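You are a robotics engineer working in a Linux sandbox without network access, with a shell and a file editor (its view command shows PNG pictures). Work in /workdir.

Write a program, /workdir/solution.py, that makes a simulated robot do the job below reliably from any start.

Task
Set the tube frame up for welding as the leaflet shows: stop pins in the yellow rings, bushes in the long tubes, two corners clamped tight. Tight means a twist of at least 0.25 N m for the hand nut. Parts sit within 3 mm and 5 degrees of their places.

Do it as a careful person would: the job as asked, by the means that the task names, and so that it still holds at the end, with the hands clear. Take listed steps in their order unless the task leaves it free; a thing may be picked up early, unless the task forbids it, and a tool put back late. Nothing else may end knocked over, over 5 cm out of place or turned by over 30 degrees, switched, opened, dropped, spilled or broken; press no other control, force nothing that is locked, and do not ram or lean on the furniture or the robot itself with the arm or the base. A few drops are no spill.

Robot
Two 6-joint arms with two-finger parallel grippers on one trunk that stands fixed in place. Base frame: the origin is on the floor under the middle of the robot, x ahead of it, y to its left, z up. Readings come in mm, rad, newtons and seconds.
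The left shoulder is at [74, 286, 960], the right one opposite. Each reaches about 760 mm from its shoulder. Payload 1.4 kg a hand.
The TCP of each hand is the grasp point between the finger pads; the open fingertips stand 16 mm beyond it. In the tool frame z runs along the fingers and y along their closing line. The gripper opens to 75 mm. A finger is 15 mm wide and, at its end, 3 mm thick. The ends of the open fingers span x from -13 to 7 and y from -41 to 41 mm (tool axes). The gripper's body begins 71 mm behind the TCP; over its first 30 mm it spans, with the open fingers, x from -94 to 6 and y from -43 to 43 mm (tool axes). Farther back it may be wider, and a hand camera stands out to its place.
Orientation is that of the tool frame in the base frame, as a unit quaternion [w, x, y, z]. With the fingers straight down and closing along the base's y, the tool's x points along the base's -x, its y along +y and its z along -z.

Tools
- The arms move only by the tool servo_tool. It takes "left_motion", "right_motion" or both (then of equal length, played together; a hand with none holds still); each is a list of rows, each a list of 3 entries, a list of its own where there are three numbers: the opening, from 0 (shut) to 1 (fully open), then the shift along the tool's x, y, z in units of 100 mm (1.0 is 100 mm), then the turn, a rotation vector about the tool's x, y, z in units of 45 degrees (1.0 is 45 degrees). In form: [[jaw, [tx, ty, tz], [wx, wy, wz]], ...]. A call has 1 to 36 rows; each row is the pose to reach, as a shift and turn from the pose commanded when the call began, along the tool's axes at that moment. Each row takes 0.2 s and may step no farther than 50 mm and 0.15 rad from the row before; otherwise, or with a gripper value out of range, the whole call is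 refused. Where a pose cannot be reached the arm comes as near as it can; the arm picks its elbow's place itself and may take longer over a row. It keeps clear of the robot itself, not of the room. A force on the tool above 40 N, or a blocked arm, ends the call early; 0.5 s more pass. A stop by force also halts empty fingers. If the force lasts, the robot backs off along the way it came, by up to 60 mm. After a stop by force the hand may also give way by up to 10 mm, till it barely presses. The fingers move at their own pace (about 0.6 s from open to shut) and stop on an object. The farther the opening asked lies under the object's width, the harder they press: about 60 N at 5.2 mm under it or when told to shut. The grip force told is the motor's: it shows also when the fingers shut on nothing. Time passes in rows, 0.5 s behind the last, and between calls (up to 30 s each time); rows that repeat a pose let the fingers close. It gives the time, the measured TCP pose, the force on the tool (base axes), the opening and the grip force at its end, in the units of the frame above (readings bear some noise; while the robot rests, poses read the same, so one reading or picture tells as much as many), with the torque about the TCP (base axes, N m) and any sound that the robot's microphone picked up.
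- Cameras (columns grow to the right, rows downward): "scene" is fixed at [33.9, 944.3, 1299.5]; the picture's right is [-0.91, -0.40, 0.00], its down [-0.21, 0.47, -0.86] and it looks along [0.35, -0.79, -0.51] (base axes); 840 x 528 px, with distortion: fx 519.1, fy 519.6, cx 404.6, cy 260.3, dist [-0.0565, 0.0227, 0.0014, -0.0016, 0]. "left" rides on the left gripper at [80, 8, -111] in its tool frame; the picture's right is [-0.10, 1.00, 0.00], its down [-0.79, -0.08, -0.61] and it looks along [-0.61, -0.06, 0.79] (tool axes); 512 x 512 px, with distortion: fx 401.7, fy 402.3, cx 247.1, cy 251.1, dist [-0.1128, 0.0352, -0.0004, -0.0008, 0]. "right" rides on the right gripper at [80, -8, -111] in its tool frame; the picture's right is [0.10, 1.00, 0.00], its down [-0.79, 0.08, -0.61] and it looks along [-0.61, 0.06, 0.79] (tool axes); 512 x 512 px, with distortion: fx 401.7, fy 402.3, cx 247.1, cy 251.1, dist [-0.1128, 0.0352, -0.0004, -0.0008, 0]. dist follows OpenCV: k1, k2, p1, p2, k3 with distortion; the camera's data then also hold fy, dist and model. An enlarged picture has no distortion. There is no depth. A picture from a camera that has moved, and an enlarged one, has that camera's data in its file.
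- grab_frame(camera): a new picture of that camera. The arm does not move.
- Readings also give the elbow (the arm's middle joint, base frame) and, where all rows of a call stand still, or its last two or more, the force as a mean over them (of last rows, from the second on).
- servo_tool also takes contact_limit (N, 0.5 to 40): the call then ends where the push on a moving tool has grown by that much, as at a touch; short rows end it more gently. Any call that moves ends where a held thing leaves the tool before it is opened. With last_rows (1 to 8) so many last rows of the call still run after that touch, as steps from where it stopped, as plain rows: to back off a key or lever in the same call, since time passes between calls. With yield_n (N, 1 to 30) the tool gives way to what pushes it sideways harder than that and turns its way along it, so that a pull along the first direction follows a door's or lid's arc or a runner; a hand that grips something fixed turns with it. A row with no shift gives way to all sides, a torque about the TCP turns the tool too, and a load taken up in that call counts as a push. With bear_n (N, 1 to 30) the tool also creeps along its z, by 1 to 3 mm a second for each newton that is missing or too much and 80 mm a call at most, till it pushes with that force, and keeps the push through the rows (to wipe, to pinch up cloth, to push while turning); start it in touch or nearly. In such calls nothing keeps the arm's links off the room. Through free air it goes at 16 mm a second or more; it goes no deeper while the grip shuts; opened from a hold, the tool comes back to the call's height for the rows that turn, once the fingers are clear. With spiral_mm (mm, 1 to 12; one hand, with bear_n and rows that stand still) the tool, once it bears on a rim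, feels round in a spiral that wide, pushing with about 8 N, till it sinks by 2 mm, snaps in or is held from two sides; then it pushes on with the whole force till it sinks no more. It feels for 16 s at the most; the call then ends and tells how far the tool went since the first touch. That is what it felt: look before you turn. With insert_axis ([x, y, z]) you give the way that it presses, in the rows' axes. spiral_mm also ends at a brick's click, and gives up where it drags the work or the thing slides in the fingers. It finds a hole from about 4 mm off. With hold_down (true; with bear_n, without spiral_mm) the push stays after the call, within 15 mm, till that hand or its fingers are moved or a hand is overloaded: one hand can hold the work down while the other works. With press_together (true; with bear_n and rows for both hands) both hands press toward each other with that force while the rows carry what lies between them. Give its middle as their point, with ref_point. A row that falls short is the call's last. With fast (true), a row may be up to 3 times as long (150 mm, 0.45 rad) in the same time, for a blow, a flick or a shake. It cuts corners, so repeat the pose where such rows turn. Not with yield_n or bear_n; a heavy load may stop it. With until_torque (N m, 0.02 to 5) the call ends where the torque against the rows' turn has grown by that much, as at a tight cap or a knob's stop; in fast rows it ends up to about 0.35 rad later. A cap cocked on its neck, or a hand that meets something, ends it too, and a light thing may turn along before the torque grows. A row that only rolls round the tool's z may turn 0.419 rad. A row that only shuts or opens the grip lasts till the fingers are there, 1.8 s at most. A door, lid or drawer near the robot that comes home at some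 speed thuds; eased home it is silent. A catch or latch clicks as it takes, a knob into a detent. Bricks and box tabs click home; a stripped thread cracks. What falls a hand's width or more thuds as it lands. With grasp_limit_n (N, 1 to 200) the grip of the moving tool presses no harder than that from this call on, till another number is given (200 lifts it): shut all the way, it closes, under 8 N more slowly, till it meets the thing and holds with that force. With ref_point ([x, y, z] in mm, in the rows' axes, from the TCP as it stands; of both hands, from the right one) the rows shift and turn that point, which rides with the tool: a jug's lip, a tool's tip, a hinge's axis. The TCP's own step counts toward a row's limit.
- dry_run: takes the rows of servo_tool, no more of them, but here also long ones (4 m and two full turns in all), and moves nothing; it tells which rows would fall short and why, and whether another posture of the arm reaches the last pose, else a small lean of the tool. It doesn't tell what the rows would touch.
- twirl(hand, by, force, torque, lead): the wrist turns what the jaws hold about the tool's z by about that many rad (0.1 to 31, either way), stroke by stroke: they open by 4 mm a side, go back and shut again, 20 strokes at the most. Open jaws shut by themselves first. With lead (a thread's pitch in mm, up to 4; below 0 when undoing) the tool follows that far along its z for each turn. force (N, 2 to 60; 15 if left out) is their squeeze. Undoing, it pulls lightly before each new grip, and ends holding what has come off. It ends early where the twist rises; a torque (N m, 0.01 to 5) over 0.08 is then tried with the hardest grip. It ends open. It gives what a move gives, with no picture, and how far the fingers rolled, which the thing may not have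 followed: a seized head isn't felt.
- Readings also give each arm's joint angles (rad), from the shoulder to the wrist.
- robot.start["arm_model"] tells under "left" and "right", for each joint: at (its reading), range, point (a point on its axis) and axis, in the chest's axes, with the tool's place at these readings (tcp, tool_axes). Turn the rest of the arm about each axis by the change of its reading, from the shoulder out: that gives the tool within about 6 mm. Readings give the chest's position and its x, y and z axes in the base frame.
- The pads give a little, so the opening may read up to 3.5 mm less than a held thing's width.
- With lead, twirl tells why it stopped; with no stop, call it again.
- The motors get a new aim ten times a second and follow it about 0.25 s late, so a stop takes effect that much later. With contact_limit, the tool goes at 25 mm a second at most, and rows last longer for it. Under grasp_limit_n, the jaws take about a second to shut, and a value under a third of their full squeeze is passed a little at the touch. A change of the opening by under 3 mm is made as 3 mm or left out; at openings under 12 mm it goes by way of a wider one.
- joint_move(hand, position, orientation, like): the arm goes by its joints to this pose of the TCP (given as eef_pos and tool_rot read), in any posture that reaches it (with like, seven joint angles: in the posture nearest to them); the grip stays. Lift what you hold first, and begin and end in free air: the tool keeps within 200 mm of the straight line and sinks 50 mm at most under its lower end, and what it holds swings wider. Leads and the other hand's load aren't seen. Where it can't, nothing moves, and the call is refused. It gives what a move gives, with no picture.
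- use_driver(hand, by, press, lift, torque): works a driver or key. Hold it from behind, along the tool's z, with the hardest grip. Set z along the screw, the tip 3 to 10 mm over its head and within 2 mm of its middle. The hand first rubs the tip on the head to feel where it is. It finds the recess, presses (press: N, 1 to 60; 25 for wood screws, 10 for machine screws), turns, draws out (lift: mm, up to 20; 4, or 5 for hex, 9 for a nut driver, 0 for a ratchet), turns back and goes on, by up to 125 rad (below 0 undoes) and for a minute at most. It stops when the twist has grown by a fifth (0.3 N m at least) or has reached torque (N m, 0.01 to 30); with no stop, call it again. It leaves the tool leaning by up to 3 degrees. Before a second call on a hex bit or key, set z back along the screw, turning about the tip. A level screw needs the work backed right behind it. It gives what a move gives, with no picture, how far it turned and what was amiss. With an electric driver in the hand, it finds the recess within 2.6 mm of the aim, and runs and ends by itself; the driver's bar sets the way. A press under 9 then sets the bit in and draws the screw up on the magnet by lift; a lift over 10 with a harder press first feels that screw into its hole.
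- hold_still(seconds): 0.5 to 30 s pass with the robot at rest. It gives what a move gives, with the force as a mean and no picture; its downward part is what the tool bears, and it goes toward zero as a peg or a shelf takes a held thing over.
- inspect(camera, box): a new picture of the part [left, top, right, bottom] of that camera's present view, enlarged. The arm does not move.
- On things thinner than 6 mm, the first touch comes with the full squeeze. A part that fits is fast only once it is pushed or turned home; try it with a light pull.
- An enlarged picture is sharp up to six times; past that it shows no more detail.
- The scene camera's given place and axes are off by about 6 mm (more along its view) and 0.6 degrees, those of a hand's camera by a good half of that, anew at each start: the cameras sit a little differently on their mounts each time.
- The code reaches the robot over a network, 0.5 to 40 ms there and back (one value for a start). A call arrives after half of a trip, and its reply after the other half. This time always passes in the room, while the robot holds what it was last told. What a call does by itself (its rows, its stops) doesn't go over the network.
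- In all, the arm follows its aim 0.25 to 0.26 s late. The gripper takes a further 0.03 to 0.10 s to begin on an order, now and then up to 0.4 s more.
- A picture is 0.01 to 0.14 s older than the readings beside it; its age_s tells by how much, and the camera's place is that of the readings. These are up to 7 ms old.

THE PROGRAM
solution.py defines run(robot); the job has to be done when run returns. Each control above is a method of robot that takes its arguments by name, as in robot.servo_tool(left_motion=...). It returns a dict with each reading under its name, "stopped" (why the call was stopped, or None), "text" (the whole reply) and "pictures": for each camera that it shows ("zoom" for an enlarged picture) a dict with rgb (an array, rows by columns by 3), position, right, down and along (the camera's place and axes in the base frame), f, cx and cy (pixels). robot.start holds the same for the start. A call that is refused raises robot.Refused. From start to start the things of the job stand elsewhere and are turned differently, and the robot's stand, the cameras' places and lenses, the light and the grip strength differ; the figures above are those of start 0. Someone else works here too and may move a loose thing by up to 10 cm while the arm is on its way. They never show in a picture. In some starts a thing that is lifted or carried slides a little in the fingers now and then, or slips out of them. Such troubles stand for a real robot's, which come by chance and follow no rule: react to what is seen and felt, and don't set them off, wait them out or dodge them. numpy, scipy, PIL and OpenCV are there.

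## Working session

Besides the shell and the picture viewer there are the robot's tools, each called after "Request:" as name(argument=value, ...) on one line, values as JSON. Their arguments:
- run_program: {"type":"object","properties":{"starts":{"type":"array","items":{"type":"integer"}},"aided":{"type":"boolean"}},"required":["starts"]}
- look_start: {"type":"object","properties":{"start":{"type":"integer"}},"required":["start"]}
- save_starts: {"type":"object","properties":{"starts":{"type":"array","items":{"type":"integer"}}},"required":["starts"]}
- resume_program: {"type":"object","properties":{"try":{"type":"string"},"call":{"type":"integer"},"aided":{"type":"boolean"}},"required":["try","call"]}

Start 0 reads:
t: 0.0
left_eef_pos: [266.8, 61.3, 998.0]
left_tool_rot: [0.003, 0.001, 1.0, 0.0]
left_wrist_force: [-0.3, -0.5, 0.2]
left_ft_torque: [-0.02, -0.01, -0.02]
left_width: 74.9
left_grasp_force: 0.0
left_joint angles: [0.764, 0.286, 0.0, 1.424, 1.426, 1.574, 0.761]
left_elbow: [128.1, 235.1, 1213.0]
right_eef_pos: [223.9, -499.8, 995.9]
right_tool_rot: [-0.002, 0.004, 1.0, -0.006]
right_wrist_force: [0.4, 0.3, -0.3]
right_ft_torque: [0.03, -0.01, 0.01]
right_width: 74.9
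right_grasp_force: 0.1
right_joint angles: [-0.761, 0.058, 0.0, 1.703, 1.375, 1.581, -0.754]
right_elbow: [86.1, -323.8, 1223.9]
chest position: [0.1, 0.1, 960.2]
chest axes: [[1.0, 0.0004, 0.0], [-0.0004, 1.0, 0.0], [0.0, 0.0, 1.0]]
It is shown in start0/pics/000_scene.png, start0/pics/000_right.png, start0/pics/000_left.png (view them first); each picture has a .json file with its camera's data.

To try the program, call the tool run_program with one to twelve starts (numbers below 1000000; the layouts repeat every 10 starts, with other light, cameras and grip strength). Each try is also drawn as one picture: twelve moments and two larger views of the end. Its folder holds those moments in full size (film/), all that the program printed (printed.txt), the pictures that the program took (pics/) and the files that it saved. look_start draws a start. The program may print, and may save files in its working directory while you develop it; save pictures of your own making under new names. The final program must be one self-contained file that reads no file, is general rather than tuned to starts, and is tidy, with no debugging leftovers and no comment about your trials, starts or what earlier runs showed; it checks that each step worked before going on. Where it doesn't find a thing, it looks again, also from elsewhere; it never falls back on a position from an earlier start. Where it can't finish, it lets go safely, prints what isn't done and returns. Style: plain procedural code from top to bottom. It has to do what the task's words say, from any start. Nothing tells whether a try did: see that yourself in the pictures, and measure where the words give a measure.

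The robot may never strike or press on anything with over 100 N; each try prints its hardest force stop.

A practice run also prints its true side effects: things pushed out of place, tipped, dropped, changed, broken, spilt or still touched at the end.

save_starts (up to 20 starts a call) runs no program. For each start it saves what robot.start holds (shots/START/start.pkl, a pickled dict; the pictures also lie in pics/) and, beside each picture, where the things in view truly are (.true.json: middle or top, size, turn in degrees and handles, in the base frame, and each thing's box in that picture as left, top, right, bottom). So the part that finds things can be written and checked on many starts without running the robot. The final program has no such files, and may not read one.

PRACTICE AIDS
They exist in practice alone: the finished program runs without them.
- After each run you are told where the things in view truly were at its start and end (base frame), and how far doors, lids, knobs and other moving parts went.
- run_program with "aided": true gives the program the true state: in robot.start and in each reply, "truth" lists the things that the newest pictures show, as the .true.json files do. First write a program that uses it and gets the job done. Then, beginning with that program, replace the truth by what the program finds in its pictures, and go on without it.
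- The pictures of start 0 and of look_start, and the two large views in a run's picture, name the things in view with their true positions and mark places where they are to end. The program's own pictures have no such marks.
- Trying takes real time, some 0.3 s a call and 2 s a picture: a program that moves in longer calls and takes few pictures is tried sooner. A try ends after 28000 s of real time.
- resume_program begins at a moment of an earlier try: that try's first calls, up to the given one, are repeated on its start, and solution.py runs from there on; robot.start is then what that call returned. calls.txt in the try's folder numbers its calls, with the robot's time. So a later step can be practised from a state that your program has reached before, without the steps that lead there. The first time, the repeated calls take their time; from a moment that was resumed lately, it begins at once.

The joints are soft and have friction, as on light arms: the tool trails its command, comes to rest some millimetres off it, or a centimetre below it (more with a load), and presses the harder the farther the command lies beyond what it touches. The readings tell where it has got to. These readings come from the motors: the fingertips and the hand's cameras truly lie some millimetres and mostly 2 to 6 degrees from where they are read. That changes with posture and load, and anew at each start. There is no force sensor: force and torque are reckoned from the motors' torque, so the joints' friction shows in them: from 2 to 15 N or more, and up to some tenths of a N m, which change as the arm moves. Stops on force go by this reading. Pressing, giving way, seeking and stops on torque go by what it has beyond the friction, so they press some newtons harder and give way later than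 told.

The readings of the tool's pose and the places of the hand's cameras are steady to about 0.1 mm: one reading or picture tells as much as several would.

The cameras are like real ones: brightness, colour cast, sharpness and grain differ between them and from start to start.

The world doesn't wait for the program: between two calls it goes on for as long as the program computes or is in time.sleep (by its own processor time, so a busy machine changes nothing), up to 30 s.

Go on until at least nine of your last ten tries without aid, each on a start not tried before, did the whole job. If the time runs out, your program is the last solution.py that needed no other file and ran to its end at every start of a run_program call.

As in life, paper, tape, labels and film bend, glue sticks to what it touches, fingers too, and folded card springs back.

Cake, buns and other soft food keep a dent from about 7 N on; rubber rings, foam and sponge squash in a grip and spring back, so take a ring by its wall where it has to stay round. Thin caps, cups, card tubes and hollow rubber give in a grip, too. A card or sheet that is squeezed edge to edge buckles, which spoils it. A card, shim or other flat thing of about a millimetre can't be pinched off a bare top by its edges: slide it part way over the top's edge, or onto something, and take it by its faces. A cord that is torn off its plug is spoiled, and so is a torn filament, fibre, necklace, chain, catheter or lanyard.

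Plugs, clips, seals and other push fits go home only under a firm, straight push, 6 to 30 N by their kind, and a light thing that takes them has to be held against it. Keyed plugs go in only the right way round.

```bash
cd /workdir; ls -laR . | head -50; cat start0/pics/*.json
```

```text
.:
total 16
drwxr-xr-x  4 agent agent 4096 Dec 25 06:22 .
drwxr-xr-x 22 root  root  4096 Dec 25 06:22 ..
drwxr-xr-x  2 agent agent 4096 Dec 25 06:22 pics
drwxr-xr-x  3 agent agent 4096 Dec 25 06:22 start0

./pics:
total 8
drwxr-xr-x 2 agent agent 4096 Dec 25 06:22 .
drwxr-xr-x 4 agent agent 4096 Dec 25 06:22 ..

./start0:
total 12
drwxr-xr-x 3 agent agent 4096 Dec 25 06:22 .
drwxr-xr-x 4 agent agent 4096 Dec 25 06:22 ..
drwxr-xr-x 2 agent agent 4096 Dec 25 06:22 pics

./start0/pics:
total 1172
drwxr-xr-x 2 agent agent   4096 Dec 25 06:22 .
drwxr-xr-x 3 agent agent   4096 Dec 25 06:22 ..
-rw-r--r-- 1 agent agent    273 Jan  1  1970 000_left.json
-rw-r--r-- 1 agent agent 306315 Jan  1  1970 000_left.png
-rw-r--r-- 1 agent agent    277 Jan  1  1970 000_right.json
-rw-r--r-- 1 agent agent 329581 Jan  1  1970 000_right.png
-rw-r--r-- 1 agent agent    274 Jan  1  1970 000_scene.json
-rw-r--r-- 1 agent agent 537785 Jan  1  1970 000_scene.png
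{"position": [186.3, 68.6, 1107.5], "right": [0.1015, 0.9948, 0.0006], "down": [0.7836, -0.0803, 0.6161], "along": [0.613, -0.062, -0.7876], "f": 401.7, "cx": 247.1, "cy": 251.1, "fy": 402.3, "dist": [-0.1128, 0.0352, -0.0004, -0.0008, 0], "model": "radial", "age_s": 0.04}{"position": [143.7, -506.1, 1107.0], "right": [-0.0897, 0.996, -0.0105], "down": [0.7906, 0.0776, 0.6075], "along": [0.6058, 0.0462, -0.7943], "f": 401.7, "cx": 247.1, "cy": 251.1, "fy": 402.3, "dist": [-0.1128, 0.0352, -0.0004, -0.0008, 0], "model": "radial", "age_s": 0.029}{"position": [33.9, 944.3, 1299.5], "right": [-0.9149, -0.4036, 0.0], "down": [-0.2058, 0.4666, -0.8602], "along": [0.3472, -0.787, -0.5099], "f": 519.1, "cx": 404.6, "cy": 260.3, "fy": 519.6, "dist": [-0.0565, 0.0227, 0.0014, -0.0016, 0], "model": "radial", "age_s": 0.041}
```

View /workdir/start0/pics/000_scene.png

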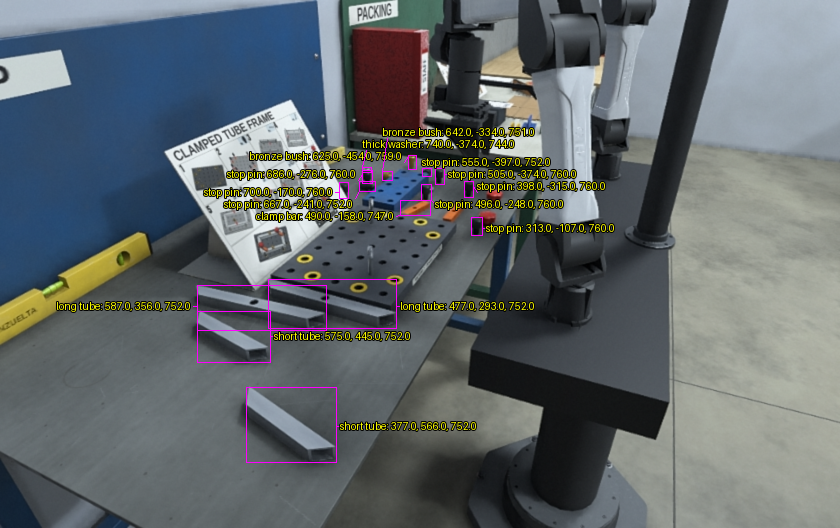

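View /workdir/start0/pics/000_left.png

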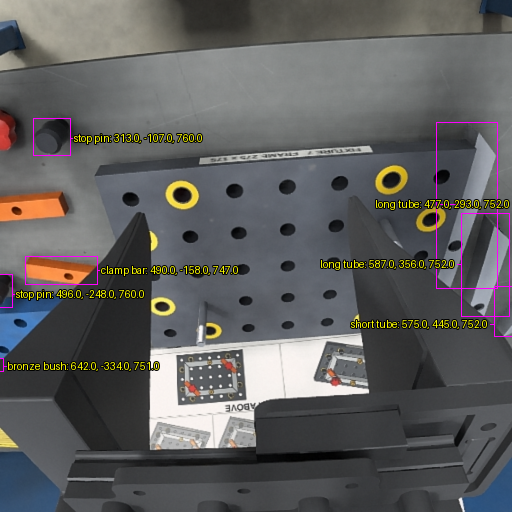

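View /workdir/start0/pics/000_right.png

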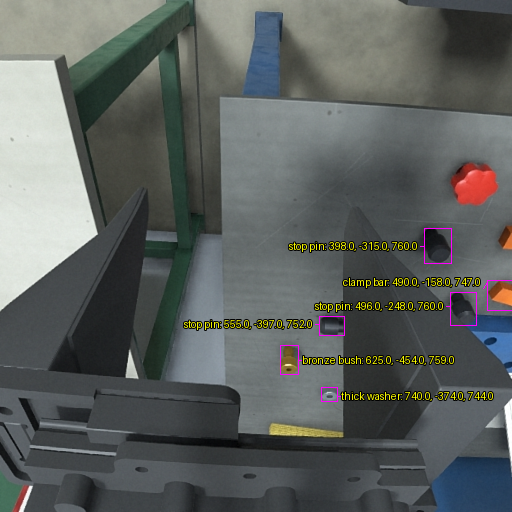

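Request:
save_starts(starts=[0,1,2,3,4,5,6,7,8,9,10,11,12,13,14,15,16,17,18,19])

```text
shots/0: start.pkl, pics/000_scene.true.json, pics/000_right.true.json, pics/000_left.true.json
shots/1: start.pkl, pics/000_scene.true.json, pics/000_right.true.json, pics/000_left.true.json
shots/2: start.pkl, pics/000_scene.true.json, pics/000_right.true.json, pics/000_left.true.json
shots/3: start.pkl, pics/000_scene.true.json, pics/000_right.true.json, pics/000_left.true.json
shots/4: start.pkl, pics/000_scene.true.json, pics/000_right.true.json, pics/000_left.true.json
shots/5: start.pkl, pics/000_scene.true.json, pics/000_right.true.json, pics/000_left.true.json
shots/6: start.pkl, pics/000_scene.true.json, pics/000_right.true.json, pics/000_left.true.json
shots/7: start.pkl, pics/000_scene.true.json, pics/000_right.true.json, pics/000_left.true.json
shots/8: start.pkl, pics/000_scene.true.json, pics/000_right.true.json, pics/000_left.true.json
shots/9: start.pkl, pics/000_scene.true.json, pics/000_right.true.json, pics/000_left.true.json
shots/10: start.pkl, pics/000_scene.true.json, pics/000_right.true.json, pics/000_left.true.json
shots/11: start.pkl, pics/000_scene.true.json, pics/000_right.true.json, pics/000_left.true.json
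shots/12: start.pkl, pics/000_scene.true.json, pics/000_right.true.json, pics/000_left.true.json
shots/13: start.pkl, pics/000_scene.true.json, pics/000_right.true.json, pics/000_left.true.json
shots/14: start.pkl, pics/000_scene.true.json, pics/000_right.true.json, pics/000_left.true.json
shots/15: start.pkl, pics/000_scene.true.json, pics/000_right.true.json, pics/000_left.true.json
shots/16: start.pkl, pics/000_scene.true.json, pics/000_right.true.json, pics/000_left.true.json
shots/17: start.pkl, pics/000_scene.true.json, pics/000_right.true.json, pics/000_left.true.json
shots/18: start.pkl, pics/000_scene.true.json, pics/000_right.true.json, pics/000_left.true.json
shots/19: start.pkl, pics/000_scene.true.json, pics/000_right.true.json, pics/000_left.true.json
```

```bash
cd /workdir; ls -R shots | head -40; cat shots/0/pics/*scene.true.json; nproc; free -g; python -V; python -c "import cv2, scipy, numpy; print(cv2.__version__, scipy.__version__, numpy.__version__)"; pip list 2>/dev/null
```

```text
shots:
0
1
10
11
12
13
14
15
16
17
18
19
2
3
4
5
6
7
8
9

shots/0:
pics
start.pkl

shots/0/pics:
000_left.json
000_left.png
000_left.true.json
000_right.json
000_right.png
000_right.true.json
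000_scene.json
000_scene.png
000_scene.true.json

shots/1:
pics
start.pkl
{"time_s": 0.0, "things": [{"name": "stop pin", "centre": [313.0, -107.0, 760.0], "size": [24.0, 24.0, 41.0], "yaw": 51.0, "tilt": 0, "foot_top_z": [740.0, 781.0], "box": [471, 217, 482, 235]}, {"name": "stop pin", "centre": [700.0, -170.0, 760.0], "size": [24.0, 24.0, 41.0], "yaw": -135.0, "tilt": 0, "foot_top_z": [740.0, 781.0], "box": [339, 182, 348, 198]}, {"name": "stop pin", "centre": [505.0, -374.0, 760.0], "size": [24.0, 24.0, 41.0], "yaw": 91.0, "tilt": 0, "foot_top_z": [740.0, 781.0], "box": [435, 168, 444, 184]}, {"name": "stop pin", "centre": [496.0, -248.0, 760.0], "size": [24.0, 24.0, 41.0], "yaw": -127.0, "tilt": 0, "foot_top_z": [740.0, 781.0], "box": [421, 184, 431, 200]}, {"name": "stop pin", "centre": [686.0, -276.0, 760.0], "size": [24.0, 24.0, 41.0], "yaw": -146.0, "tilt": 0, "foot_top_z": [740.0, 781.0], "box": [362, 170, 372, 183]}, {"name": "stop pin", "centre": [398.0, -315.0, 760.0], "size": [24.0, 24.0, 41.0], "yaw": 119.0, "tilt": 0, "foot_top_z": [740.0, 781.0], "box": [464, 181, 473, 197]}, {"name": "stop pin", "centre": [555.0, -397.0, 752.0], "size": [24.0, 24.0, 41.0], "yaw": -180.0, "tilt": 90, "foot_top_z": [735.0, 768.0], "box": [422, 168, 431, 176]}, {"name": "stop pin", "centre": [667.0, -241.0, 752.0], "size": [24.0, 24.0, 41.0], "yaw": 90.0, "tilt": 90, "foot_top_z": [738.0, 766.0], "box": [359, 181, 375, 191]}, {"name": "long tube", "centre": [477.0, 293.0, 752.0], "size": [274.0, 25.0, 25.0], "yaw": 0.0, "tilt": 0, "foot_top_z": [740.0, 765.0], "box": [268, 279, 396, 328]}, {"name": "long tube", "centre": [587.0, 356.0, 752.0], "size": [274.0, 25.0, 25.0], "yaw": 5.0, "tilt": 0, "foot_top_z": [740.0, 765.0], "box": [197, 285, 326, 330]}, {"name": "short tube",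 "centre": [377.0, 566.0, 752.0], "size": [174.0, 25.0, 25.0], "yaw": -14.0, "tilt": 0, "foot_top_z": [740.0, 765.0], "box": [246, 387, 336, 462]}, {"name": "short tube", "centre": [575.0, 445.0, 752.0], "size": [174.0, 25.0, 25.0], "yaw": -11.0, "tilt": 0, "foot_top_z": [740.0, 765.0], "box": [197, 311, 270, 362]}, {"name": "bronze bush", "centre": [625.0, -454.0, 759.0], "size": [24.0, 24.0, 38.0], "yaw": 106.0, "tilt": 0, "foot_top_z": [740.0, 778.0], "box": [408, 155, 416, 169]}, {"name": "clamp bar", "centre": [490.0, -158.0, 747.0], "size": [100.0, 22.0, 14.0], "yaw": -106.0, "tilt": 0, "foot_top_z": [740.0, 754.0], "box": [400, 200, 430, 215]}, {"name": "thick washer", "centre": [740.0, -374.0, 744.0], "size": [26.0, 26.0, 9.0], "yaw": -96.0, "tilt": 0, "foot_top_z": [740.0, 749.0], "box": [362, 167, 371, 172]}, {"name": "bronze bush", "centre": [642.0, -334.0, 751.0], "size": [24.0, 24.0, 38.0], "yaw": 84.0, "tilt": 79, "foot_top_z": [731.0, 771.0], "box": [382, 171, 392, 180]}]}2
               total        used        free      shared  buff/cache   available
Mem:               3           0           3           0           0           3
Swap:              0           0           0
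Python 3.13.15
4.12.0 1.16.1 2.3.5
```

```bash
cd /workdir; python - <<'E'
import pickle, json
s=pickle.load(open('shots/0/start.pkl','rb'))
for k,v in s.items():
    if k=='pictures':
        for c,p in v.items():
            print(c,{a:(b.shape if a=='rgb' else b) for a,b in p.items()})
    else: print(k,':',v)
E
python - <<'E'
import json
for s in range(10):
    th={}
    for c in ['scene','left','right']:
        for t in json.load(open(f'/workdir/shots/{s}/pics/000_{c}.true.json'))['things']:
            th[(t['name'],tuple(t.get('centre',t.get('top',[]))))]=t
    print('---',s)
    for k,t in sorted(th.items()):
        print({a:b for a,b in t.items() if a!='box'})
E
```

```text
stopped : None
text : t: 0.0
left_eef_pos: [266.8, 61.3, 998.0]
left_tool_rot: [0.003, 0.001, 1.0, 0.0]
left_wrist_force: [-0.3, -0.5, 0.2]
left_ft_torque: [-0.02, -0.01, -0.02]
left_width: 74.9
left_grasp_force: 0.0
left_joint angles: [0.764, 0.286, 0.0, 1.424, 1.426, 1.574, 0.761]
left_elbow: [128.1, 235.1, 1213.0]
right_eef_pos: [223.9, -499.8, 995.9]
right_tool_rot: [-0.002, 0.004, 1.0, -0.006]
right_wrist_force: [0.4, 0.3, -0.3]
right_ft_torque: [0.03, -0.01, 0.01]
right_width: 74.9
right_grasp_force: 0.1
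right_joint angles: [-0.761, 0.058, 0.0, 1.703, 1.375, 1.581, -0.754]
right_elbow: [86.1, -323.8, 1223.9]
chest position: [0.1, 0.1, 960.2]
chest axes: [[1.0, 0.0004, 0.0], [-0.0004, 1.0, 0.0], [0.0, 0.0, 1.0]]
t : 0.0
left_eef_pos : [266.8, 61.3, 998.0]
left_tool_rot : [0.003, 0.001, 1.0, 0.0]
left_wrist_force : [-0.3, -0.5, 0.2]
left_ft_torque : [-0.02, -0.01, -0.02]
left_width : 74.9
left_grasp_force : 0.0
left_joint angles : [0.764, 0.286, 0.0, 1.424, 1.426, 1.574, 0.761]
left_elbow : [128.1, 235.1, 1213.0]
right_eef_pos : [223.9, -499.8, 995.9]
right_tool_rot : [-0.002, 0.004, 1.0, -0.006]
right_wrist_force : [0.4, 0.3, -0.3]
right_ft_torque : [0.03, -0.01, 0.01]
right_width : 74.9
right_grasp_force : 0.1
right_joint angles : [-0.761, 0.058, 0.0, 1.703, 1.375, 1.581, -0.754]
right_elbow : [86.1, -323.8, 1223.9]
chest position : [0.1, 0.1, 960.2]
chest axes : [[1.0, 0.0004, 0.0], [-0.0004, 1.0, 0.0], [0.0, 0.0, 1.0]]
scene {'position': array([  33.9,  944.3, 1299.5]), 'right': array([-0.9149, -0.4036,  0.    ]), 'down': array([-0.2058,  0.4666, -0.8602]), 'along': array([ 0.3472, -0.787 , -0.5099]), 'f': 519.1, 'cx': 404.6, 'cy': 260.3, 'fy': 519.6, 'dist': array([-0.0565,  0.0227,  0.0014, -0.0016,  0.    ]), 'model': 'radial', 'age_s': 0.041, 'rgb': (528, 840, 3)}
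right {'position': array([ 143.7, -506.1, 1107. ]), 'right': array([-0.0897,  0.996 , -0.0105]), 'down': array([0.7906, 0.0776, 0.6075]), 'along': array([ 0.6058,  0.0462, -0.7943]), 'f': 401.7, 'cx': 247.1, 'cy': 251.1, 'fy': 402.3, 'dist': array([-0.1128,  0.0352, -0.0004, -0.0008,  0.    ]), 'model': 'radial', 'age_s': 0.029, 'rgb': (512, 512, 3)}
left {'position': array([ 186.3,   68.6, 1107.5]), 'right': array([1.015e-01, 9.948e-01, 6.000e-04]), 'down': array([ 0.7836, -0.0803,  0.6161]), 'along': array([ 0.613 , -0.062 , -0.7876]), 'f': 401.7, 'cx': 247.1, 'cy': 251.1, 'fy': 402.3, 'dist': array([-0.1128,  0.0352, -0.0004, -0.0008,  0.    ]), 'model': 'radial', 'age_s': 0.04, 'rgb': (512, 512, 3)}
arm_model : {'left': {'at': [0.76376, 0.28554, 0.0, 1.42506, 1.42611, 1.57481, 0.76079], 'range': [[-2.58309, 3.01942], [-1.53589, 2.05949], [0.0, 0.0], [0.03491, 3.05433], [-1.53589, 1.53589], [0.03491, 3.10669], [-2.05949, 2.05949]], 'point': [[60.0, 300.0, -40.9], [74.4, 286.2, 0.0], [74.4, 286.2, 0.0], [128.1, 234.7, 253.3], [309.4, 61.2, 278.6], [338.2, 33.6, 204.8], [309.9, 60.9, 169.3]], 'axis': [[0.0, 0.0, -1.0], [0.6916, 0.7223, 0.0], [0.0, 0.0, 0.0], [0.6916, 0.7223, 0.0], [0.6916, 0.7223, 0.0], [0.7223, -0.6916, 0.005], [-0.0064, 0.0005, 1.0]], 'slides': [False, False, False, False, False, False, False], 'tcp': [266.8, 61.0, 38.0], 'tool_axes': [[-1.0, 0.0029, -0.0064], [0.0029, 1.0, -0.0005], [0.0064, -0.0005, -1.0]]}, 'right': {'at': [-0.76044, 0.05794, 0.0, 1.70344, 1.3748, 1.58197, -0.75381], 'range': [[-2.58309, 3.01942], [-1.53589, 2.05949], [0.0, 0.0], [0.03491, 3.05433], [-1.53589, 1.53589], [0.03491, 3.10669], [-2.05949, 2.05949]], 'point': [[60.0, -300.0, -40.9], [74.5, -313.8, 0.0], [74.5, -313.8, 0.0], [85.6, -324.3, 263.6], [268.1, -497.9, 276.1],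 [297.0, -525.5, 202.3], [268.2, -498.7, 166.8]], 'axis': [[0.0, 0.0, 1.0], [0.6893, 0.7245, 0.0], [0.0, 0.0, 0.0], [0.6893, 0.7245, 0.0], [0.6893, 0.7245, 0.0], [-0.7245, 0.6893, -0.0055], [-0.0038, -0.0119, -0.9999]], 'slides': [False, False, False, False, False, False, False], 'tcp': [223.7, -499.9, 36.0], 'tool_axes': [[-1.0, 0.0067, 0.0037], [0.0067, 0.9999, -0.0119], [-0.0038, -0.0119, -0.9999]]}}
--- 0
{'name': 'bronze bush', 'centre': [625.0, -454.0, 759.0], 'size': [24.0, 24.0, 38.0], 'yaw': 106.0, 'tilt': 0, 'foot_top_z': [740.0, 778.0]}
{'name': 'bronze bush', 'centre': [642.0, -334.0, 751.0], 'size': [24.0, 24.0, 38.0], 'yaw': 84.0, 'tilt': 79, 'foot_top_z': [731.0, 771.0]}
{'name': 'clamp bar', 'centre': [490.0, -158.0, 747.0], 'size': [100.0, 22.0, 14.0], 'yaw': -106.0, 'tilt': 0, 'foot_top_z': [740.0, 754.0]}
{'name': 'long tube', 'centre': [477.0, 293.0, 752.0], 'size': [274.0, 25.0, 25.0], 'yaw': 0.0, 'tilt': 0, 'foot_top_z': [740.0, 765.0]}
{'name': 'long tube', 'centre': [587.0, 356.0, 752.0], 'size': [274.0, 25.0, 25.0], 'yaw': 5.0, 'tilt': 0, 'foot_top_z': [740.0, 765.0]}
{'name': 'short tube', 'centre': [377.0, 566.0, 752.0], 'size': [174.0, 25.0, 25.0], 'yaw': -14.0, 'tilt': 0, 'foot_top_z': [740.0, 765.0]}
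{'name': 'short tube', 'centre': [575.0, 445.0, 752.0], 'size': [174.0, 25.0, 25.0], 'yaw': -11.0, 'tilt': 0, 'foot_top_z': [740.0, 765.0]}
{'name': 'stop pin', 'centre': [313.0, -107.0, 760.0], 'size': [24.0, 24.0, 41.0], 'yaw': 51.0, 'tilt': 0, 'foot_top_z': [740.0, 781.0]}
{'name': 'stop pin', 'centre': [398.0, -315.0, 760.0], 'size': [24.0, 24.0, 41.0], 'yaw': 119.0, 'tilt': 0, 'foot_top_z': [740.0, 781.0]}
{'name': 'stop pin', 'centre': [496.0, -248.0, 760.0], 'size': [24.0, 24.0, 41.0], 'yaw': -127.0, 'tilt': 0, 'foot_top_z': [740.0, 781.0]}
{'name': 'stop pin', 'centre': [505.0, -374.0, 760.0], 'size': [24.0, 24.0, 41.0], 'yaw': 91.0, 'tilt': 0, 'foot_top_z': [740.0, 781.0]}
{'name': 'stop pin', 'centre': [555.0, -397.0, 752.0], 'size': [24.0, 24.0, 41.0], 'yaw': -180.0, 'tilt': 90, 'foot_top_z': [735.0, 768.0]}
{'name': 'stop pin', 'centre': [667.0, -241.0, 752.0], 'size': [24.0, 24.0, 41.0], 'yaw': 90.0, 'tilt': 90, 'foot_top_z': [738.0, 766.0]}
{'name': 'stop pin', 'centre': [686.0, -276.0, 760.0], 'size': [24.0, 24.0, 41.0], 'yaw': -146.0, 'tilt': 0, 'foot_top_z': [740.0, 781.0]}
{'name': 'stop pin', 'centre': [700.0, -170.0, 760.0], 'size': [24.0, 24.0, 41.0], 'yaw': -135.0, 'tilt': 0, 'foot_top_z': [740.0, 781.0]}
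{'name': 'thick washer', 'centre': [740.0, -374.0, 744.0], 'size': [26.0, 26.0, 9.0], 'yaw': -96.0, 'tilt': 0, 'foot_top_z': [740.0, 749.0]}
--- 1
{'name': 'bronze bush', 'centre': [301.0, -397.0, 759.0], 'size': [24.0, 24.0, 38.0], 'yaw': -28.0, 'tilt': 0, 'foot_top_z': [740.0, 778.0]}
{'name': 'bronze bush', 'centre': [597.0, -565.0, 759.0], 'size': [24.0, 24.0, 38.0], 'yaw': -21.0, 'tilt': 0, 'foot_top_z': [740.0, 778.0]}
{'name': 'clamp bar', 'centre': [435.0, -753.0, 747.0], 'size': [100.0, 22.0, 14.0], 'yaw': -110.0, 'tilt': 0, 'foot_top_z': [740.0, 754.0]}
{'name': 'long tube', 'centre': [380.0, 20.0, 752.0], 'size': [274.0, 25.0, 25.0], 'yaw': -5.0, 'tilt': 0, 'foot_top_z': [740.0, 765.0]}
{'name': 'long tube', 'centre': [414.0, 91.0, 752.0], 'size': [274.0, 25.0, 25.0], 'yaw': 180.0, 'tilt': 0, 'foot_top_z': [740.0, 765.0]}
{'name': 'short tube', 'centre': [440.0, 313.0, 752.0], 'size': [174.0, 25.0, 25.0], 'yaw': -137.0, 'tilt': 0, 'foot_top_z': [740.0, 765.0]}
{'name': 'short tube', 'centre': [500.0, 167.0, 752.0], 'size': [174.0, 25.0, 25.0], 'yaw': -21.0, 'tilt': 0, 'foot_top_z': [740.0, 765.0]}
{'name': 'stop pin', 'centre': [216.0, -325.0, 760.0], 'size': [24.0, 24.0, 41.0], 'yaw': -23.0, 'tilt': 0, 'foot_top_z': [740.0, 781.0]}
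{'name': 'stop pin', 'centre': [246.0, -605.0, 760.0], 'size': [24.0, 24.0, 41.0], 'yaw': -60.0, 'tilt': 0, 'foot_top_z': [740.0, 781.0]}
{'name': 'stop pin', 'centre': [310.0, -542.0, 760.0], 'size': [24.0, 24.0, 41.0], 'yaw': -137.0, 'tilt': 0, 'foot_top_z': [740.0, 781.0]}
{'name': 'stop pin', 'centre': [360.0, -516.0, 760.0], 'size': [24.0, 24.0, 41.0], 'yaw': 117.0, 'tilt': 0, 'foot_top_z': [740.0, 781.0]}
{'name': 'stop pin', 'centre': [393.0, -661.0, 760.0], 'size': [24.0, 24.0, 41.0], 'yaw': -72.0, 'tilt': 0, 'foot_top_z': [740.0, 781.0]}
{'name': 'stop pin', 'centre': [397.0, -530.0, 752.0], 'size': [24.0, 24.0, 41.0], 'yaw': 111.0, 'tilt': 90, 'foot_top_z': [735.0, 768.0]}
{'name': 'stop pin', 'centre': [541.0, -132.0, 760.0], 'size': [24.0, 24.0, 41.0], 'yaw': -175.0, 'tilt': 0, 'foot_top_z': [740.0, 781.0]}
{'name': 'stop pin', 'centre': [545.0, -694.0, 760.0], 'size': [24.0, 24.0, 41.0], 'yaw': -104.0, 'tilt': 0, 'foot_top_z': [740.0, 781.0]}
{'name': 'thick washer', 'centre': [337.0, -719.0, 744.0], 'size': [26.0, 26.0, 9.0], 'yaw': -161.0, 'tilt': 0, 'foot_top_z': [740.0, 749.0]}
--- 2
{'name': 'bronze bush', 'centre': [520.0, -275.0, 759.0], 'size': [24.0, 24.0, 38.0], 'yaw': -34.0, 'tilt': 0, 'foot_top_z': [740.0, 778.0]}
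{'name': 'bronze bush', 'centre': [537.0, -367.0, 759.0], 'size': [24.0, 24.0, 38.0], 'yaw': 8.0, 'tilt': 0, 'foot_top_z': [740.0, 778.0]}
{'name': 'clamp bar', 'centre': [571.0, -502.0, 747.0], 'size': [100.0, 22.0, 14.0], 'yaw': -80.0, 'tilt': 0, 'foot_top_z': [740.0, 754.0]}
{'name': 'long tube', 'centre': [506.0, 276.0, 752.0], 'size': [274.0, 25.0, 25.0], 'yaw': -5.0, 'tilt': 0, 'foot_top_z': [740.0, 765.0]}
{'name': 'long tube', 'centre': [589.0, 330.0, 752.0], 'size': [274.0, 25.0, 25.0], 'yaw': 179.0, 'tilt': 0, 'foot_top_z': [740.0, 765.0]}
{'name': 'short tube', 'centre': [431.0, 433.0, 752.0], 'size': [174.0, 25.0, 25.0], 'yaw': 34.0, 'tilt': 0, 'foot_top_z': [740.0, 765.0]}
{'name': 'short tube', 'centre': [658.0, 474.0, 752.0], 'size': [174.0, 25.0, 25.0], 'yaw': -177.0, 'tilt': 0, 'foot_top_z': [740.0, 765.0]}
{'name': 'stop pin', 'centre': [340.0, -217.0, 760.0], 'size': [24.0, 24.0, 41.0], 'yaw': 169.0, 'tilt': 0, 'foot_top_z': [740.0, 781.0]}
{'name': 'stop pin', 'centre': [441.0, -304.0, 760.0], 'size': [24.0, 24.0, 41.0], 'yaw': 7.0, 'tilt': 0, 'foot_top_z': [740.0, 781.0]}
{'name': 'stop pin', 'centre': [464.0, -218.0, 760.0], 'size': [24.0, 24.0, 41.0], 'yaw': 141.0, 'tilt': 0, 'foot_top_z': [740.0, 781.0]}
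{'name': 'stop pin', 'centre': [481.0, -388.0, 760.0], 'size': [24.0, 24.0, 41.0], 'yaw': 37.0, 'tilt': 0, 'foot_top_z': [740.0, 781.0]}
{'name': 'stop pin', 'centre': [490.0, -321.0, 760.0], 'size': [24.0, 24.0, 41.0], 'yaw': -172.0, 'tilt': 0, 'foot_top_z': [740.0, 781.0]}
{'name': 'stop pin', 'centre': [509.0, -140.0, 760.0], 'size': [24.0, 24.0, 41.0], 'yaw': 172.0, 'tilt': 0, 'foot_top_z': [740.0, 781.0]}
{'name': 'stop pin', 'centre': [700.0, -324.0, 760.0], 'size': [24.0, 24.0, 41.0], 'yaw': 19.0, 'tilt': 0, 'foot_top_z': [740.0, 781.0]}
{'name': 'stop pin', 'centre': [782.0, -404.0, 752.0], 'size': [24.0, 24.0, 41.0], 'yaw': -12.0, 'tilt': 90, 'foot_top_z': [738.0, 766.0]}
{'name': 'thick washer', 'centre': [473.0, -447.0, 744.0], 'size': [26.0, 26.0, 9.0], 'yaw': 20.0, 'tilt': 0, 'foot_top_z': [740.0, 749.0]}
--- 3
{'name': 'bronze bush', 'centre': [697.0, -414.0, 759.0], 'size': [24.0, 24.0, 38.0], 'yaw': 98.0, 'tilt': 0, 'foot_top_z': [740.0, 778.0]}
{'name': 'bronze bush', 'centre': [755.0, -277.0, 759.0], 'size': [24.0, 24.0, 38.0], 'yaw': 136.0, 'tilt': 0, 'foot_top_z': [740.0, 778.0]}
{'name': 'clamp bar', 'centre': [714.0, -189.0, 747.0], 'size': [100.0, 22.0, 14.0], 'yaw': -99.0, 'tilt': 0, 'foot_top_z': [740.0, 754.0]}
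{'name': 'long tube', 'centre': [459.0, 391.0, 752.0], 'size': [274.0, 25.0, 25.0], 'yaw': -179.0, 'tilt': 0, 'foot_top_z': [740.0, 765.0]}
{'name': 'long tube', 'centre': [526.0, 315.0, 752.0], 'size': [274.0, 25.0, 25.0], 'yaw': 2.0, 'tilt': 0, 'foot_top_z': [740.0, 765.0]}
{'name': 'short tube', 'centre': [367.0, 446.0, 752.0], 'size': [174.0, 25.0, 25.0], 'yaw': 0.0, 'tilt': 0, 'foot_top_z': [740.0, 765.0]}
{'name': 'short tube', 'centre': [551.0, 597.0, 752.0], 'size': [174.0, 25.0, 25.0], 'yaw': -61.0, 'tilt': 0, 'foot_top_z': [740.0, 765.0]}
{'name': 'stop pin', 'centre': [311.0, -222.0, 760.0], 'size': [24.0, 24.0, 41.0], 'yaw': 37.0, 'tilt': 0, 'foot_top_z': [740.0, 781.0]}
{'name': 'stop pin', 'centre': [359.0, -209.0, 760.0], 'size': [24.0, 24.0, 41.0], 'yaw': 72.0, 'tilt': 0, 'foot_top_z': [740.0, 781.0]}
{'name': 'stop pin', 'centre': [448.0, -357.0, 760.0], 'size': [24.0, 24.0, 41.0], 'yaw': -162.0, 'tilt': 0, 'foot_top_z': [740.0, 781.0]}
{'name': 'stop pin', 'centre': [510.0, -303.0, 760.0], 'size': [24.0, 24.0, 41.0], 'yaw': -128.0, 'tilt': 0, 'foot_top_z': [740.0, 781.0]}
{'name': 'stop pin', 'centre': [534.0, -395.0, 752.0], 'size': [24.0, 24.0, 41.0], 'yaw': 87.0, 'tilt': 90, 'foot_top_z': [735.0, 769.0]}
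{'name': 'stop pin', 'centre': [652.0, -94.0, 760.0], 'size': [24.0, 24.0, 41.0], 'yaw': -24.0, 'tilt': 0, 'foot_top_z': [740.0, 781.0]}
{'name': 'stop pin', 'centre': [674.0, 5.0, 752.0], 'size': [24.0, 24.0, 41.0], 'yaw': -41.0, 'tilt': 90, 'foot_top_z': [738.0, 766.0]}
{'name': 'stop pin', 'centre': [697.0, -362.0, 760.0], 'size': [24.0, 24.0, 41.0], 'yaw': 70.0, 'tilt': 0, 'foot_top_z': [740.0, 781.0]}
{'name': 'thick washer', 'centre': [642.0, -39.0, 744.0], 'size': [26.0, 26.0, 9.0], 'yaw': 34.0, 'tilt': 0, 'foot_top_z': [740.0, 749.0]}
--- 4
{'name': 'bronze bush', 'centre': [475.0, -391.0, 759.0], 'size': [24.0, 24.0, 38.0], 'yaw': 107.0, 'tilt': 0, 'foot_top_z': [740.0, 778.0]}
{'name': 'bronze bush', 'centre': [501.0, -319.0, 759.0], 'size': [24.0, 24.0, 38.0], 'yaw': -170.0, 'tilt': 0, 'foot_top_z': [740.0, 778.0]}
{'name': 'clamp bar', 'centre': [593.0, -466.0, 747.0], 'size': [100.0, 22.0, 14.0], 'yaw': 178.0, 'tilt': 0, 'foot_top_z': [740.0, 754.0]}
{'name': 'long tube', 'centre': [492.0, 292.0, 752.0], 'size': [274.0, 25.0, 25.0], 'yaw': -3.0, 'tilt': 0, 'foot_top_z': [740.0, 765.0]}
{'name': 'long tube', 'centre': [522.0, 345.0, 752.0], 'size': [274.0, 25.0, 25.0], 'yaw': -178.0, 'tilt': 0, 'foot_top_z': [740.0, 765.0]}
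{'name': 'short tube', 'centre': [569.0, 428.0, 752.0], 'size': [174.0, 25.0, 25.0], 'yaw': 177.0, 'tilt': 0, 'foot_top_z': [740.0, 765.0]}
{'name': 'short tube', 'centre': [618.0, 530.0, 752.0], 'size': [174.0, 25.0, 25.0], 'yaw': 142.0, 'tilt': 0, 'foot_top_z': [740.0, 765.0]}
{'name': 'stop pin', 'centre': [331.0, -110.0, 760.0], 'size': [24.0, 24.0, 41.0], 'yaw': 149.0, 'tilt': 0, 'foot_top_z': [740.0, 781.0]}
{'name': 'stop pin', 'centre': [381.0, -185.0, 760.0], 'size': [24.0, 24.0, 41.0], 'yaw': 133.0, 'tilt': 0, 'foot_top_z': [740.0, 781.0]}
{'name': 'stop pin', 'centre': [391.0, -318.0, 760.0], 'size': [24.0, 24.0, 41.0], 'yaw': 66.0, 'tilt': 0, 'foot_top_z': [740.0, 781.0]}
{'name': 'stop pin', 'centre': [457.0, -152.0, 760.0], 'size': [24.0, 24.0, 41.0], 'yaw': -166.0, 'tilt': 0, 'foot_top_z': [740.0, 781.0]}
{'name': 'stop pin', 'centre': [502.0, -226.0, 760.0], 'size': [24.0, 24.0, 41.0], 'yaw': 99.0, 'tilt': 0, 'foot_top_z': [740.0, 781.0]}
{'name': 'stop pin', 'centre': [725.0, -298.0, 760.0], 'size': [24.0, 24.0, 41.0], 'yaw': 126.0, 'tilt': 0, 'foot_top_z': [740.0, 781.0]}
{'name': 'stop pin', 'centre': [731.0, -215.0, 760.0], 'size': [24.0, 24.0, 41.0], 'yaw': 78.0, 'tilt': 0, 'foot_top_z': [740.0, 781.0]}
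{'name': 'stop pin', 'centre': [741.0, -395.0, 760.0], 'size': [24.0, 24.0, 41.0], 'yaw': -59.0, 'tilt': 0, 'foot_top_z': [740.0, 781.0]}
{'name': 'thick washer', 'centre': [357.0, -304.0, 744.0], 'size': [26.0, 26.0, 9.0], 'yaw': -52.0, 'tilt': 0, 'foot_top_z': [740.0, 749.0]}
--- 5
{'name': 'bronze bush', 'centre': [295.0, -293.0, 759.0], 'size': [24.0, 24.0, 38.0], 'yaw': -103.0, 'tilt': 0, 'foot_top_z': [740.0, 778.0]}
{'name': 'bronze bush', 'centre': [492.0, -101.0, 751.0], 'size': [24.0, 24.0, 38.0], 'yaw': 151.0, 'tilt': 79, 'foot_top_z': [731.0, 771.0]}
{'name': 'clamp bar', 'centre': [270.0, -43.0, 747.0], 'size': [100.0, 22.0, 14.0], 'yaw': 114.0, 'tilt': 0, 'foot_top_z': [740.0, 754.0]}
{'name': 'long tube', 'centre': [405.0, 298.0, 752.0], 'size': [274.0, 25.0, 25.0], 'yaw': -1.0, 'tilt': 0, 'foot_top_z': [740.0, 765.0]}
{'name': 'long tube', 'centre': [406.0, 398.0, 752.0], 'size': [274.0, 25.0, 25.0], 'yaw': -178.0, 'tilt': 0, 'foot_top_z': [740.0, 765.0]}
{'name': 'short tube', 'centre': [325.0, 488.0, 752.0], 'size': [174.0, 25.0, 25.0], 'yaw': 14.0, 'tilt': 0, 'foot_top_z': [740.0, 765.0]}
{'name': 'short tube', 'centre': [360.0, 624.0, 752.0], 'size': [174.0, 25.0, 25.0], 'yaw': 68.0, 'tilt': 0, 'foot_top_z': [740.0, 765.0]}
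{'name': 'stop pin', 'centre': [281.0, -167.0, 760.0], 'size': [24.0, 24.0, 41.0], 'yaw': 87.0, 'tilt': 0, 'foot_top_z': [740.0, 781.0]}
{'name': 'stop pin', 'centre': [333.0, -377.0, 760.0], 'size': [24.0, 24.0, 41.0], 'yaw': -75.0, 'tilt': 0, 'foot_top_z': [740.0, 781.0]}
{'name': 'stop pin', 'centre': [345.0, -235.0, 760.0], 'size': [24.0, 24.0, 41.0], 'yaw': -64.0, 'tilt': 0, 'foot_top_z': [740.0, 781.0]}
{'name': 'stop pin', 'centre': [446.0, -139.0, 760.0], 'size': [24.0, 24.0, 41.0], 'yaw': 104.0, 'tilt': 0, 'foot_top_z': [740.0, 781.0]}
{'name': 'stop pin', 'centre': [449.0, -218.0, 760.0], 'size': [24.0, 24.0, 41.0], 'yaw': -72.0, 'tilt': 0, 'foot_top_z': [740.0, 781.0]}
{'name': 'stop pin', 'centre': [493.0, -440.0, 760.0], 'size': [24.0, 24.0, 41.0], 'yaw': 39.0, 'tilt': 0, 'foot_top_z': [740.0, 781.0]}
{'name': 'stop pin', 'centre': [499.0, -239.0, 771.0], 'size': [24.0, 24.0, 41.0], 'yaw': -79.0, 'tilt': 0, 'foot_top_z': [751.0, 792.0]}
{'name': 'stop pin', 'centre': [633.0, -187.0, 760.0], 'size': [24.0, 24.0, 41.0], 'yaw': 34.0, 'tilt': 0, 'foot_top_z': [740.0, 781.0]}
{'name': 'thick washer', 'centre': [408.0, -298.0, 744.0], 'size': [26.0, 26.0, 9.0], 'yaw': -156.0, 'tilt': 0, 'foot_top_z': [740.0, 749.0]}
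--- 6
{'name': 'bronze bush', 'centre': [296.0, -100.0, 759.0], 'size': [24.0, 24.0, 38.0], 'yaw': -104.0, 'tilt': 0, 'foot_top_z': [740.0, 778.0]}
{'name': 'bronze bush', 'centre': [540.0, -435.0, 759.0], 'size': [24.0, 24.0, 38.0], 'yaw': 66.0, 'tilt': 0, 'foot_top_z': [740.0, 778.0]}
{'name': 'clamp bar', 'centre': [322.0, -9.0, 747.0], 'size': [100.0, 22.0, 14.0], 'yaw': -88.0, 'tilt': 0, 'foot_top_z': [740.0, 754.0]}
{'name': 'long tube', 'centre': [519.0, 406.0, 752.0], 'size': [274.0, 25.0, 25.0], 'yaw': 175.0, 'tilt': 0, 'foot_top_z': [740.0, 765.0]}
{'name': 'long tube', 'centre': [524.0, 317.0, 752.0], 'size': [274.0, 25.0, 25.0], 'yaw': 2.0, 'tilt': 0, 'foot_top_z': [740.0, 765.0]}
{'name': 'short tube', 'centre': [455.0, 478.0, 752.0], 'size': [174.0, 25.0, 25.0], 'yaw': -5.0, 'tilt': 0, 'foot_top_z': [740.0, 765.0]}
{'name': 'short tube', 'centre': [524.0, 623.0, 752.0], 'size': [174.0, 25.0, 25.0], 'yaw': 81.0, 'tilt': 0, 'foot_top_z': [740.0, 765.0]}
{'name': 'stop pin', 'centre': [385.0, -296.0, 760.0], 'size': [24.0, 24.0, 41.0], 'yaw': 139.0, 'tilt': 0, 'foot_top_z': [740.0, 781.0]}
{'name': 'stop pin', 'centre': [392.0, -213.0, 760.0], 'size': [24.0, 24.0, 41.0], 'yaw': -82.0, 'tilt': 0, 'foot_top_z': [740.0, 781.0]}
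{'name': 'stop pin', 'centre': [415.0, -132.0, 760.0], 'size': [24.0, 24.0, 41.0], 'yaw': 97.0, 'tilt': 0, 'foot_top_z': [740.0, 781.0]}
{'name': 'stop pin', 'centre': [451.0, -288.0, 760.0], 'size': [24.0, 24.0, 41.0], 'yaw': 95.0, 'tilt': 0, 'foot_top_z': [740.0, 781.0]}
{'name': 'stop pin', 'centre': [554.0, -98.0, 760.0], 'size': [24.0, 24.0, 41.0], 'yaw': 65.0, 'tilt': 0, 'foot_top_z': [740.0, 781.0]}
{'name': 'stop pin', 'centre': [638.0, 63.0, 760.0], 'size': [24.0, 24.0, 41.0], 'yaw': -24.0, 'tilt': 0, 'foot_top_z': [740.0, 781.0]}
{'name': 'stop pin', 'centre': [650.0, -195.0, 760.0], 'size': [24.0, 24.0, 41.0], 'yaw': 143.0, 'tilt': 0, 'foot_top_z': [740.0, 781.0]}
{'name': 'stop pin', 'centre': [658.0, -419.0, 760.0], 'size': [24.0, 24.0, 41.0], 'yaw': -109.0, 'tilt': 0, 'foot_top_z': [740.0, 781.0]}
{'name': 'thick washer', 'centre': [420.0, -375.0, 744.0], 'size': [26.0, 26.0, 9.0], 'yaw': 135.0, 'tilt': 0, 'foot_top_z': [740.0, 749.0]}
--- 7
{'name': 'bronze bush', 'centre': [256.0, -474.0, 759.0], 'size': [24.0, 24.0, 38.0], 'yaw': -100.0, 'tilt': 0, 'foot_top_z': [740.0, 778.0]}
{'name': 'bronze bush', 'centre': [586.0, -475.0, 759.0], 'size': [24.0, 24.0, 38.0], 'yaw': -78.0, 'tilt': 0, 'foot_top_z': [740.0, 778.0]}
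{'name': 'clamp bar', 'centre': [397.0, -446.0, 747.0], 'size': [100.0, 22.0, 14.0], 'yaw': 79.0, 'tilt': 0, 'foot_top_z': [740.0, 754.0]}
{'name': 'long tube', 'centre': [401.0, 30.0, 752.0], 'size': [274.0, 25.0, 25.0], 'yaw': 8.0, 'tilt': 0, 'foot_top_z': [740.0, 765.0]}
{'name': 'long tube', 'centre': [404.0, 310.0, 752.0], 'size': [274.0, 25.0, 25.0], 'yaw': 176.0, 'tilt': 0, 'foot_top_z': [740.0, 765.0]}
{'name': 'short tube', 'centre': [394.0, 229.0, 752.0], 'size': [174.0, 25.0, 25.0], 'yaw': -172.0, 'tilt': 0, 'foot_top_z': [740.0, 765.0]}
{'name': 'short tube', 'centre': [522.0, 139.0, 752.0], 'size': [174.0, 25.0, 25.0], 'yaw': -156.0, 'tilt': 0, 'foot_top_z': [740.0, 765.0]}
{'name': 'stop pin', 'centre': [247.0, -394.0, 760.0], 'size': [24.0, 24.0, 41.0], 'yaw': -19.0, 'tilt': 0, 'foot_top_z': [740.0, 781.0]}
{'name': 'stop pin', 'centre': [291.0, -603.0, 760.0], 'size': [24.0, 24.0, 41.0], 'yaw': 104.0, 'tilt': 0, 'foot_top_z': [740.0, 781.0]}
{'name': 'stop pin', 'centre': [292.0, -533.0, 760.0], 'size': [24.0, 24.0, 41.0], 'yaw': 142.0, 'tilt': 0, 'foot_top_z': [740.0, 781.0]}
{'name': 'stop pin', 'centre': [356.0, -661.0, 760.0], 'size': [24.0, 24.0, 41.0], 'yaw': -71.0, 'tilt': 0, 'foot_top_z': [740.0, 781.0]}
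{'name': 'stop pin', 'centre': [459.0, -719.0, 760.0], 'size': [24.0, 24.0, 41.0], 'yaw': -111.0, 'tilt': 0, 'foot_top_z': [740.0, 781.0]}
{'name': 'stop pin', 'centre': [514.0, -714.0, 760.0], 'size': [24.0, 24.0, 41.0], 'yaw': -91.0, 'tilt': 0, 'foot_top_z': [740.0, 781.0]}
{'name': 'stop pin', 'centre': [534.0, -337.0, 760.0], 'size': [24.0, 24.0, 41.0], 'yaw': 28.0, 'tilt': 0, 'foot_top_z': [740.0, 781.0]}
{'name': 'stop pin', 'centre': [562.0, -536.0, 760.0], 'size': [24.0, 24.0, 41.0], 'yaw': 0.0, 'tilt': 0, 'foot_top_z': [740.0, 781.0]}
{'name': 'thick washer', 'centre': [651.0, -578.0, 744.0], 'size': [26.0, 26.0, 9.0], 'yaw': -103.0, 'tilt': 0, 'foot_top_z': [740.0, 749.0]}
--- 8
{'name': 'bronze bush', 'centre': [428.0, -217.0, 759.0], 'size': [24.0, 24.0, 38.0], 'yaw': 9.0, 'tilt': 0, 'foot_top_z': [740.0, 778.0]}
{'name': 'bronze bush', 'centre': [753.0, -398.0, 759.0], 'size': [24.0, 24.0, 38.0], 'yaw': -97.0, 'tilt': 0, 'foot_top_z': [740.0, 778.0]}
{'name': 'clamp bar', 'centre': [473.0, -197.0, 747.0], 'size': [100.0, 22.0, 14.0], 'yaw': -87.0, 'tilt': 0, 'foot_top_z': [740.0, 754.0]}
{'name': 'long tube', 'centre': [400.0, 322.0, 752.0], 'size': [274.0, 25.0, 25.0], 'yaw': 172.0, 'tilt': 0, 'foot_top_z': [740.0, 765.0]}
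{'name': 'long tube', 'centre': [599.0, 395.0, 752.0], 'size': [274.0, 25.0, 25.0], 'yaw': -179.0, 'tilt': 0, 'foot_top_z': [740.0, 765.0]}
{'name': 'short tube', 'centre': [374.0, 471.0, 752.0], 'size': [174.0, 25.0, 25.0], 'yaw': 0.0, 'tilt': 0, 'foot_top_z': [740.0, 765.0]}
{'name': 'short tube', 'centre': [547.0, 581.0, 752.0], 'size': [174.0, 25.0, 25.0], 'yaw': -53.0, 'tilt': 0, 'foot_top_z': [740.0, 765.0]}
{'name': 'stop pin', 'centre': [301.0, -341.0, 760.0], 'size': [24.0, 24.0, 41.0], 'yaw': -153.0, 'tilt': 0, 'foot_top_z': [740.0, 781.0]}
{'name': 'stop pin', 'centre': [314.0, -175.0, 760.0], 'size': [24.0, 24.0, 41.0], 'yaw': -16.0, 'tilt': 0, 'foot_top_z': [740.0, 781.0]}
{'name': 'stop pin', 'centre': [372.0, -256.0, 760.0], 'size': [24.0, 24.0, 41.0], 'yaw': -11.0, 'tilt': 0, 'foot_top_z': [740.0, 781.0]}
{'name': 'stop pin', 'centre': [403.0, -302.0, 760.0], 'size': [24.0, 24.0, 41.0], 'yaw': -80.0, 'tilt': 0, 'foot_top_z': [740.0, 781.0]}
{'name': 'stop pin', 'centre': [425.0, -102.0, 760.0], 'size': [24.0, 24.0, 41.0], 'yaw': -160.0, 'tilt': 0, 'foot_top_z': [740.0, 781.0]}
{'name': 'stop pin', 'centre': [447.0, -381.0, 760.0], 'size': [24.0, 24.0, 41.0], 'yaw': -17.0, 'tilt': 0, 'foot_top_z': [740.0, 781.0]}
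{'name': 'stop pin', 'centre': [514.0, -281.0, 760.0], 'size': [24.0, 24.0, 41.0], 'yaw': -29.0, 'tilt': 0, 'foot_top_z': [740.0, 781.0]}
{'name': 'stop pin', 'centre': [697.0, -244.0, 760.0], 'size': [24.0, 24.0, 41.0], 'yaw': -164.0, 'tilt': 0, 'foot_top_z': [740.0, 781.0]}
{'name': 'thick washer', 'centre': [318.0, -386.0, 744.0], 'size': [26.0, 26.0, 9.0], 'yaw': 25.0, 'tilt': 0, 'foot_top_z': [740.0, 749.0]}
--- 9
{'name': 'bronze bush', 'centre': [612.0, -511.0, 759.0], 'size': [24.0, 24.0, 38.0], 'yaw': -166.0, 'tilt': 0, 'foot_top_z': [740.0, 778.0]}
{'name': 'bronze bush', 'centre': [680.0, -78.0, 759.0], 'size': [24.0, 24.0, 38.0], 'yaw': 126.0, 'tilt': 0, 'foot_top_z': [740.0, 778.0]}
{'name': 'clamp bar', 'centre': [756.0, -348.0, 747.0], 'size': [100.0, 22.0, 14.0], 'yaw': 6.0, 'tilt': 0, 'foot_top_z': [740.0, 754.0]}
{'name': 'long tube', 'centre': [532.0, 359.0, 752.0], 'size': [274.0, 25.0, 25.0], 'yaw': -5.0, 'tilt': 0, 'foot_top_z': [740.0, 765.0]}
{'name': 'long tube', 'centre': [544.0, 271.0, 752.0], 'size': [274.0, 25.0, 25.0], 'yaw': -7.0, 'tilt': 0, 'foot_top_z': [740.0, 765.0]}
{'name': 'short tube', 'centre': [398.0, 521.0, 752.0], 'size': [174.0, 25.0, 25.0], 'yaw': 90.0, 'tilt': 0, 'foot_top_z': [740.0, 765.0]}
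{'name': 'short tube', 'centre': [571.0, 510.0, 752.0], 'size': [174.0, 25.0, 25.0], 'yaw': -76.0, 'tilt': 0, 'foot_top_z': [740.0, 765.0]}
{'name': 'stop pin', 'centre': [342.0, -142.0, 760.0], 'size': [24.0, 24.0, 41.0], 'yaw': -132.0, 'tilt': 0, 'foot_top_z': [740.0, 781.0]}
{'name': 'stop pin', 'centre': [472.0, -352.0, 760.0], 'size': [24.0, 24.0, 41.0], 'yaw': 117.0, 'tilt': 0, 'foot_top_z': [740.0, 781.0]}
{'name': 'stop pin', 'centre': [489.0, -412.0, 760.0], 'size': [24.0, 24.0, 41.0], 'yaw': 50.0, 'tilt': 0, 'foot_top_z': [740.0, 781.0]}
{'name': 'stop pin', 'centre': [496.0, -189.0, 760.0], 'size': [24.0, 24.0, 41.0], 'yaw': 128.0, 'tilt': 0, 'foot_top_z': [740.0, 781.0]}
{'name': 'stop pin', 'centre': [520.0, -458.0, 760.0], 'size': [24.0, 24.0, 41.0], 'yaw': 2.0, 'tilt': 0, 'foot_top_z': [740.0, 781.0]}
{'name': 'stop pin', 'centre': [536.0, -375.0, 752.0], 'size': [24.0, 24.0, 41.0], 'yaw': 90.0, 'tilt': 90, 'foot_top_z': [737.0, 767.0]}
{'name': 'stop pin', 'centre': [595.0, -461.0, 760.0], 'size': [24.0, 24.0, 41.0], 'yaw': -125.0, 'tilt': 0, 'foot_top_z': [740.0, 781.0]}
{'name': 'stop pin', 'centre': [615.0, -142.0, 760.0], 'size': [24.0, 24.0, 41.0], 'yaw': 91.0, 'tilt': 0, 'foot_top_z': [740.0, 781.0]}
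{'name': 'thick washer', 'centre': [371.0, -277.0, 744.0], 'size': [26.0, 26.0, 9.0], 'yaw': -162.0, 'tilt': 0, 'foot_top_z': [740.0, 749.0]}
```

```bash
cd /workdir; python - <<'E'
from PIL import Image
W=Image.new('RGB',(840*2,528*3))
for i in range(6):
    W.paste(Image.open(f'shots/{i}/pics/000_scene.png'),((i%2)*840,(i//2)*528))
W.save('pics/m1.png')
W=Image.new('RGB',(840*2,528*3))
for i in range(6):
    W.paste(Image.open(f'shots/{i+6}/pics/000_scene.png'),((i%2)*840,(i//2)*528))
W.save('pics/m2.png')
E
```

```text
(no output)
```

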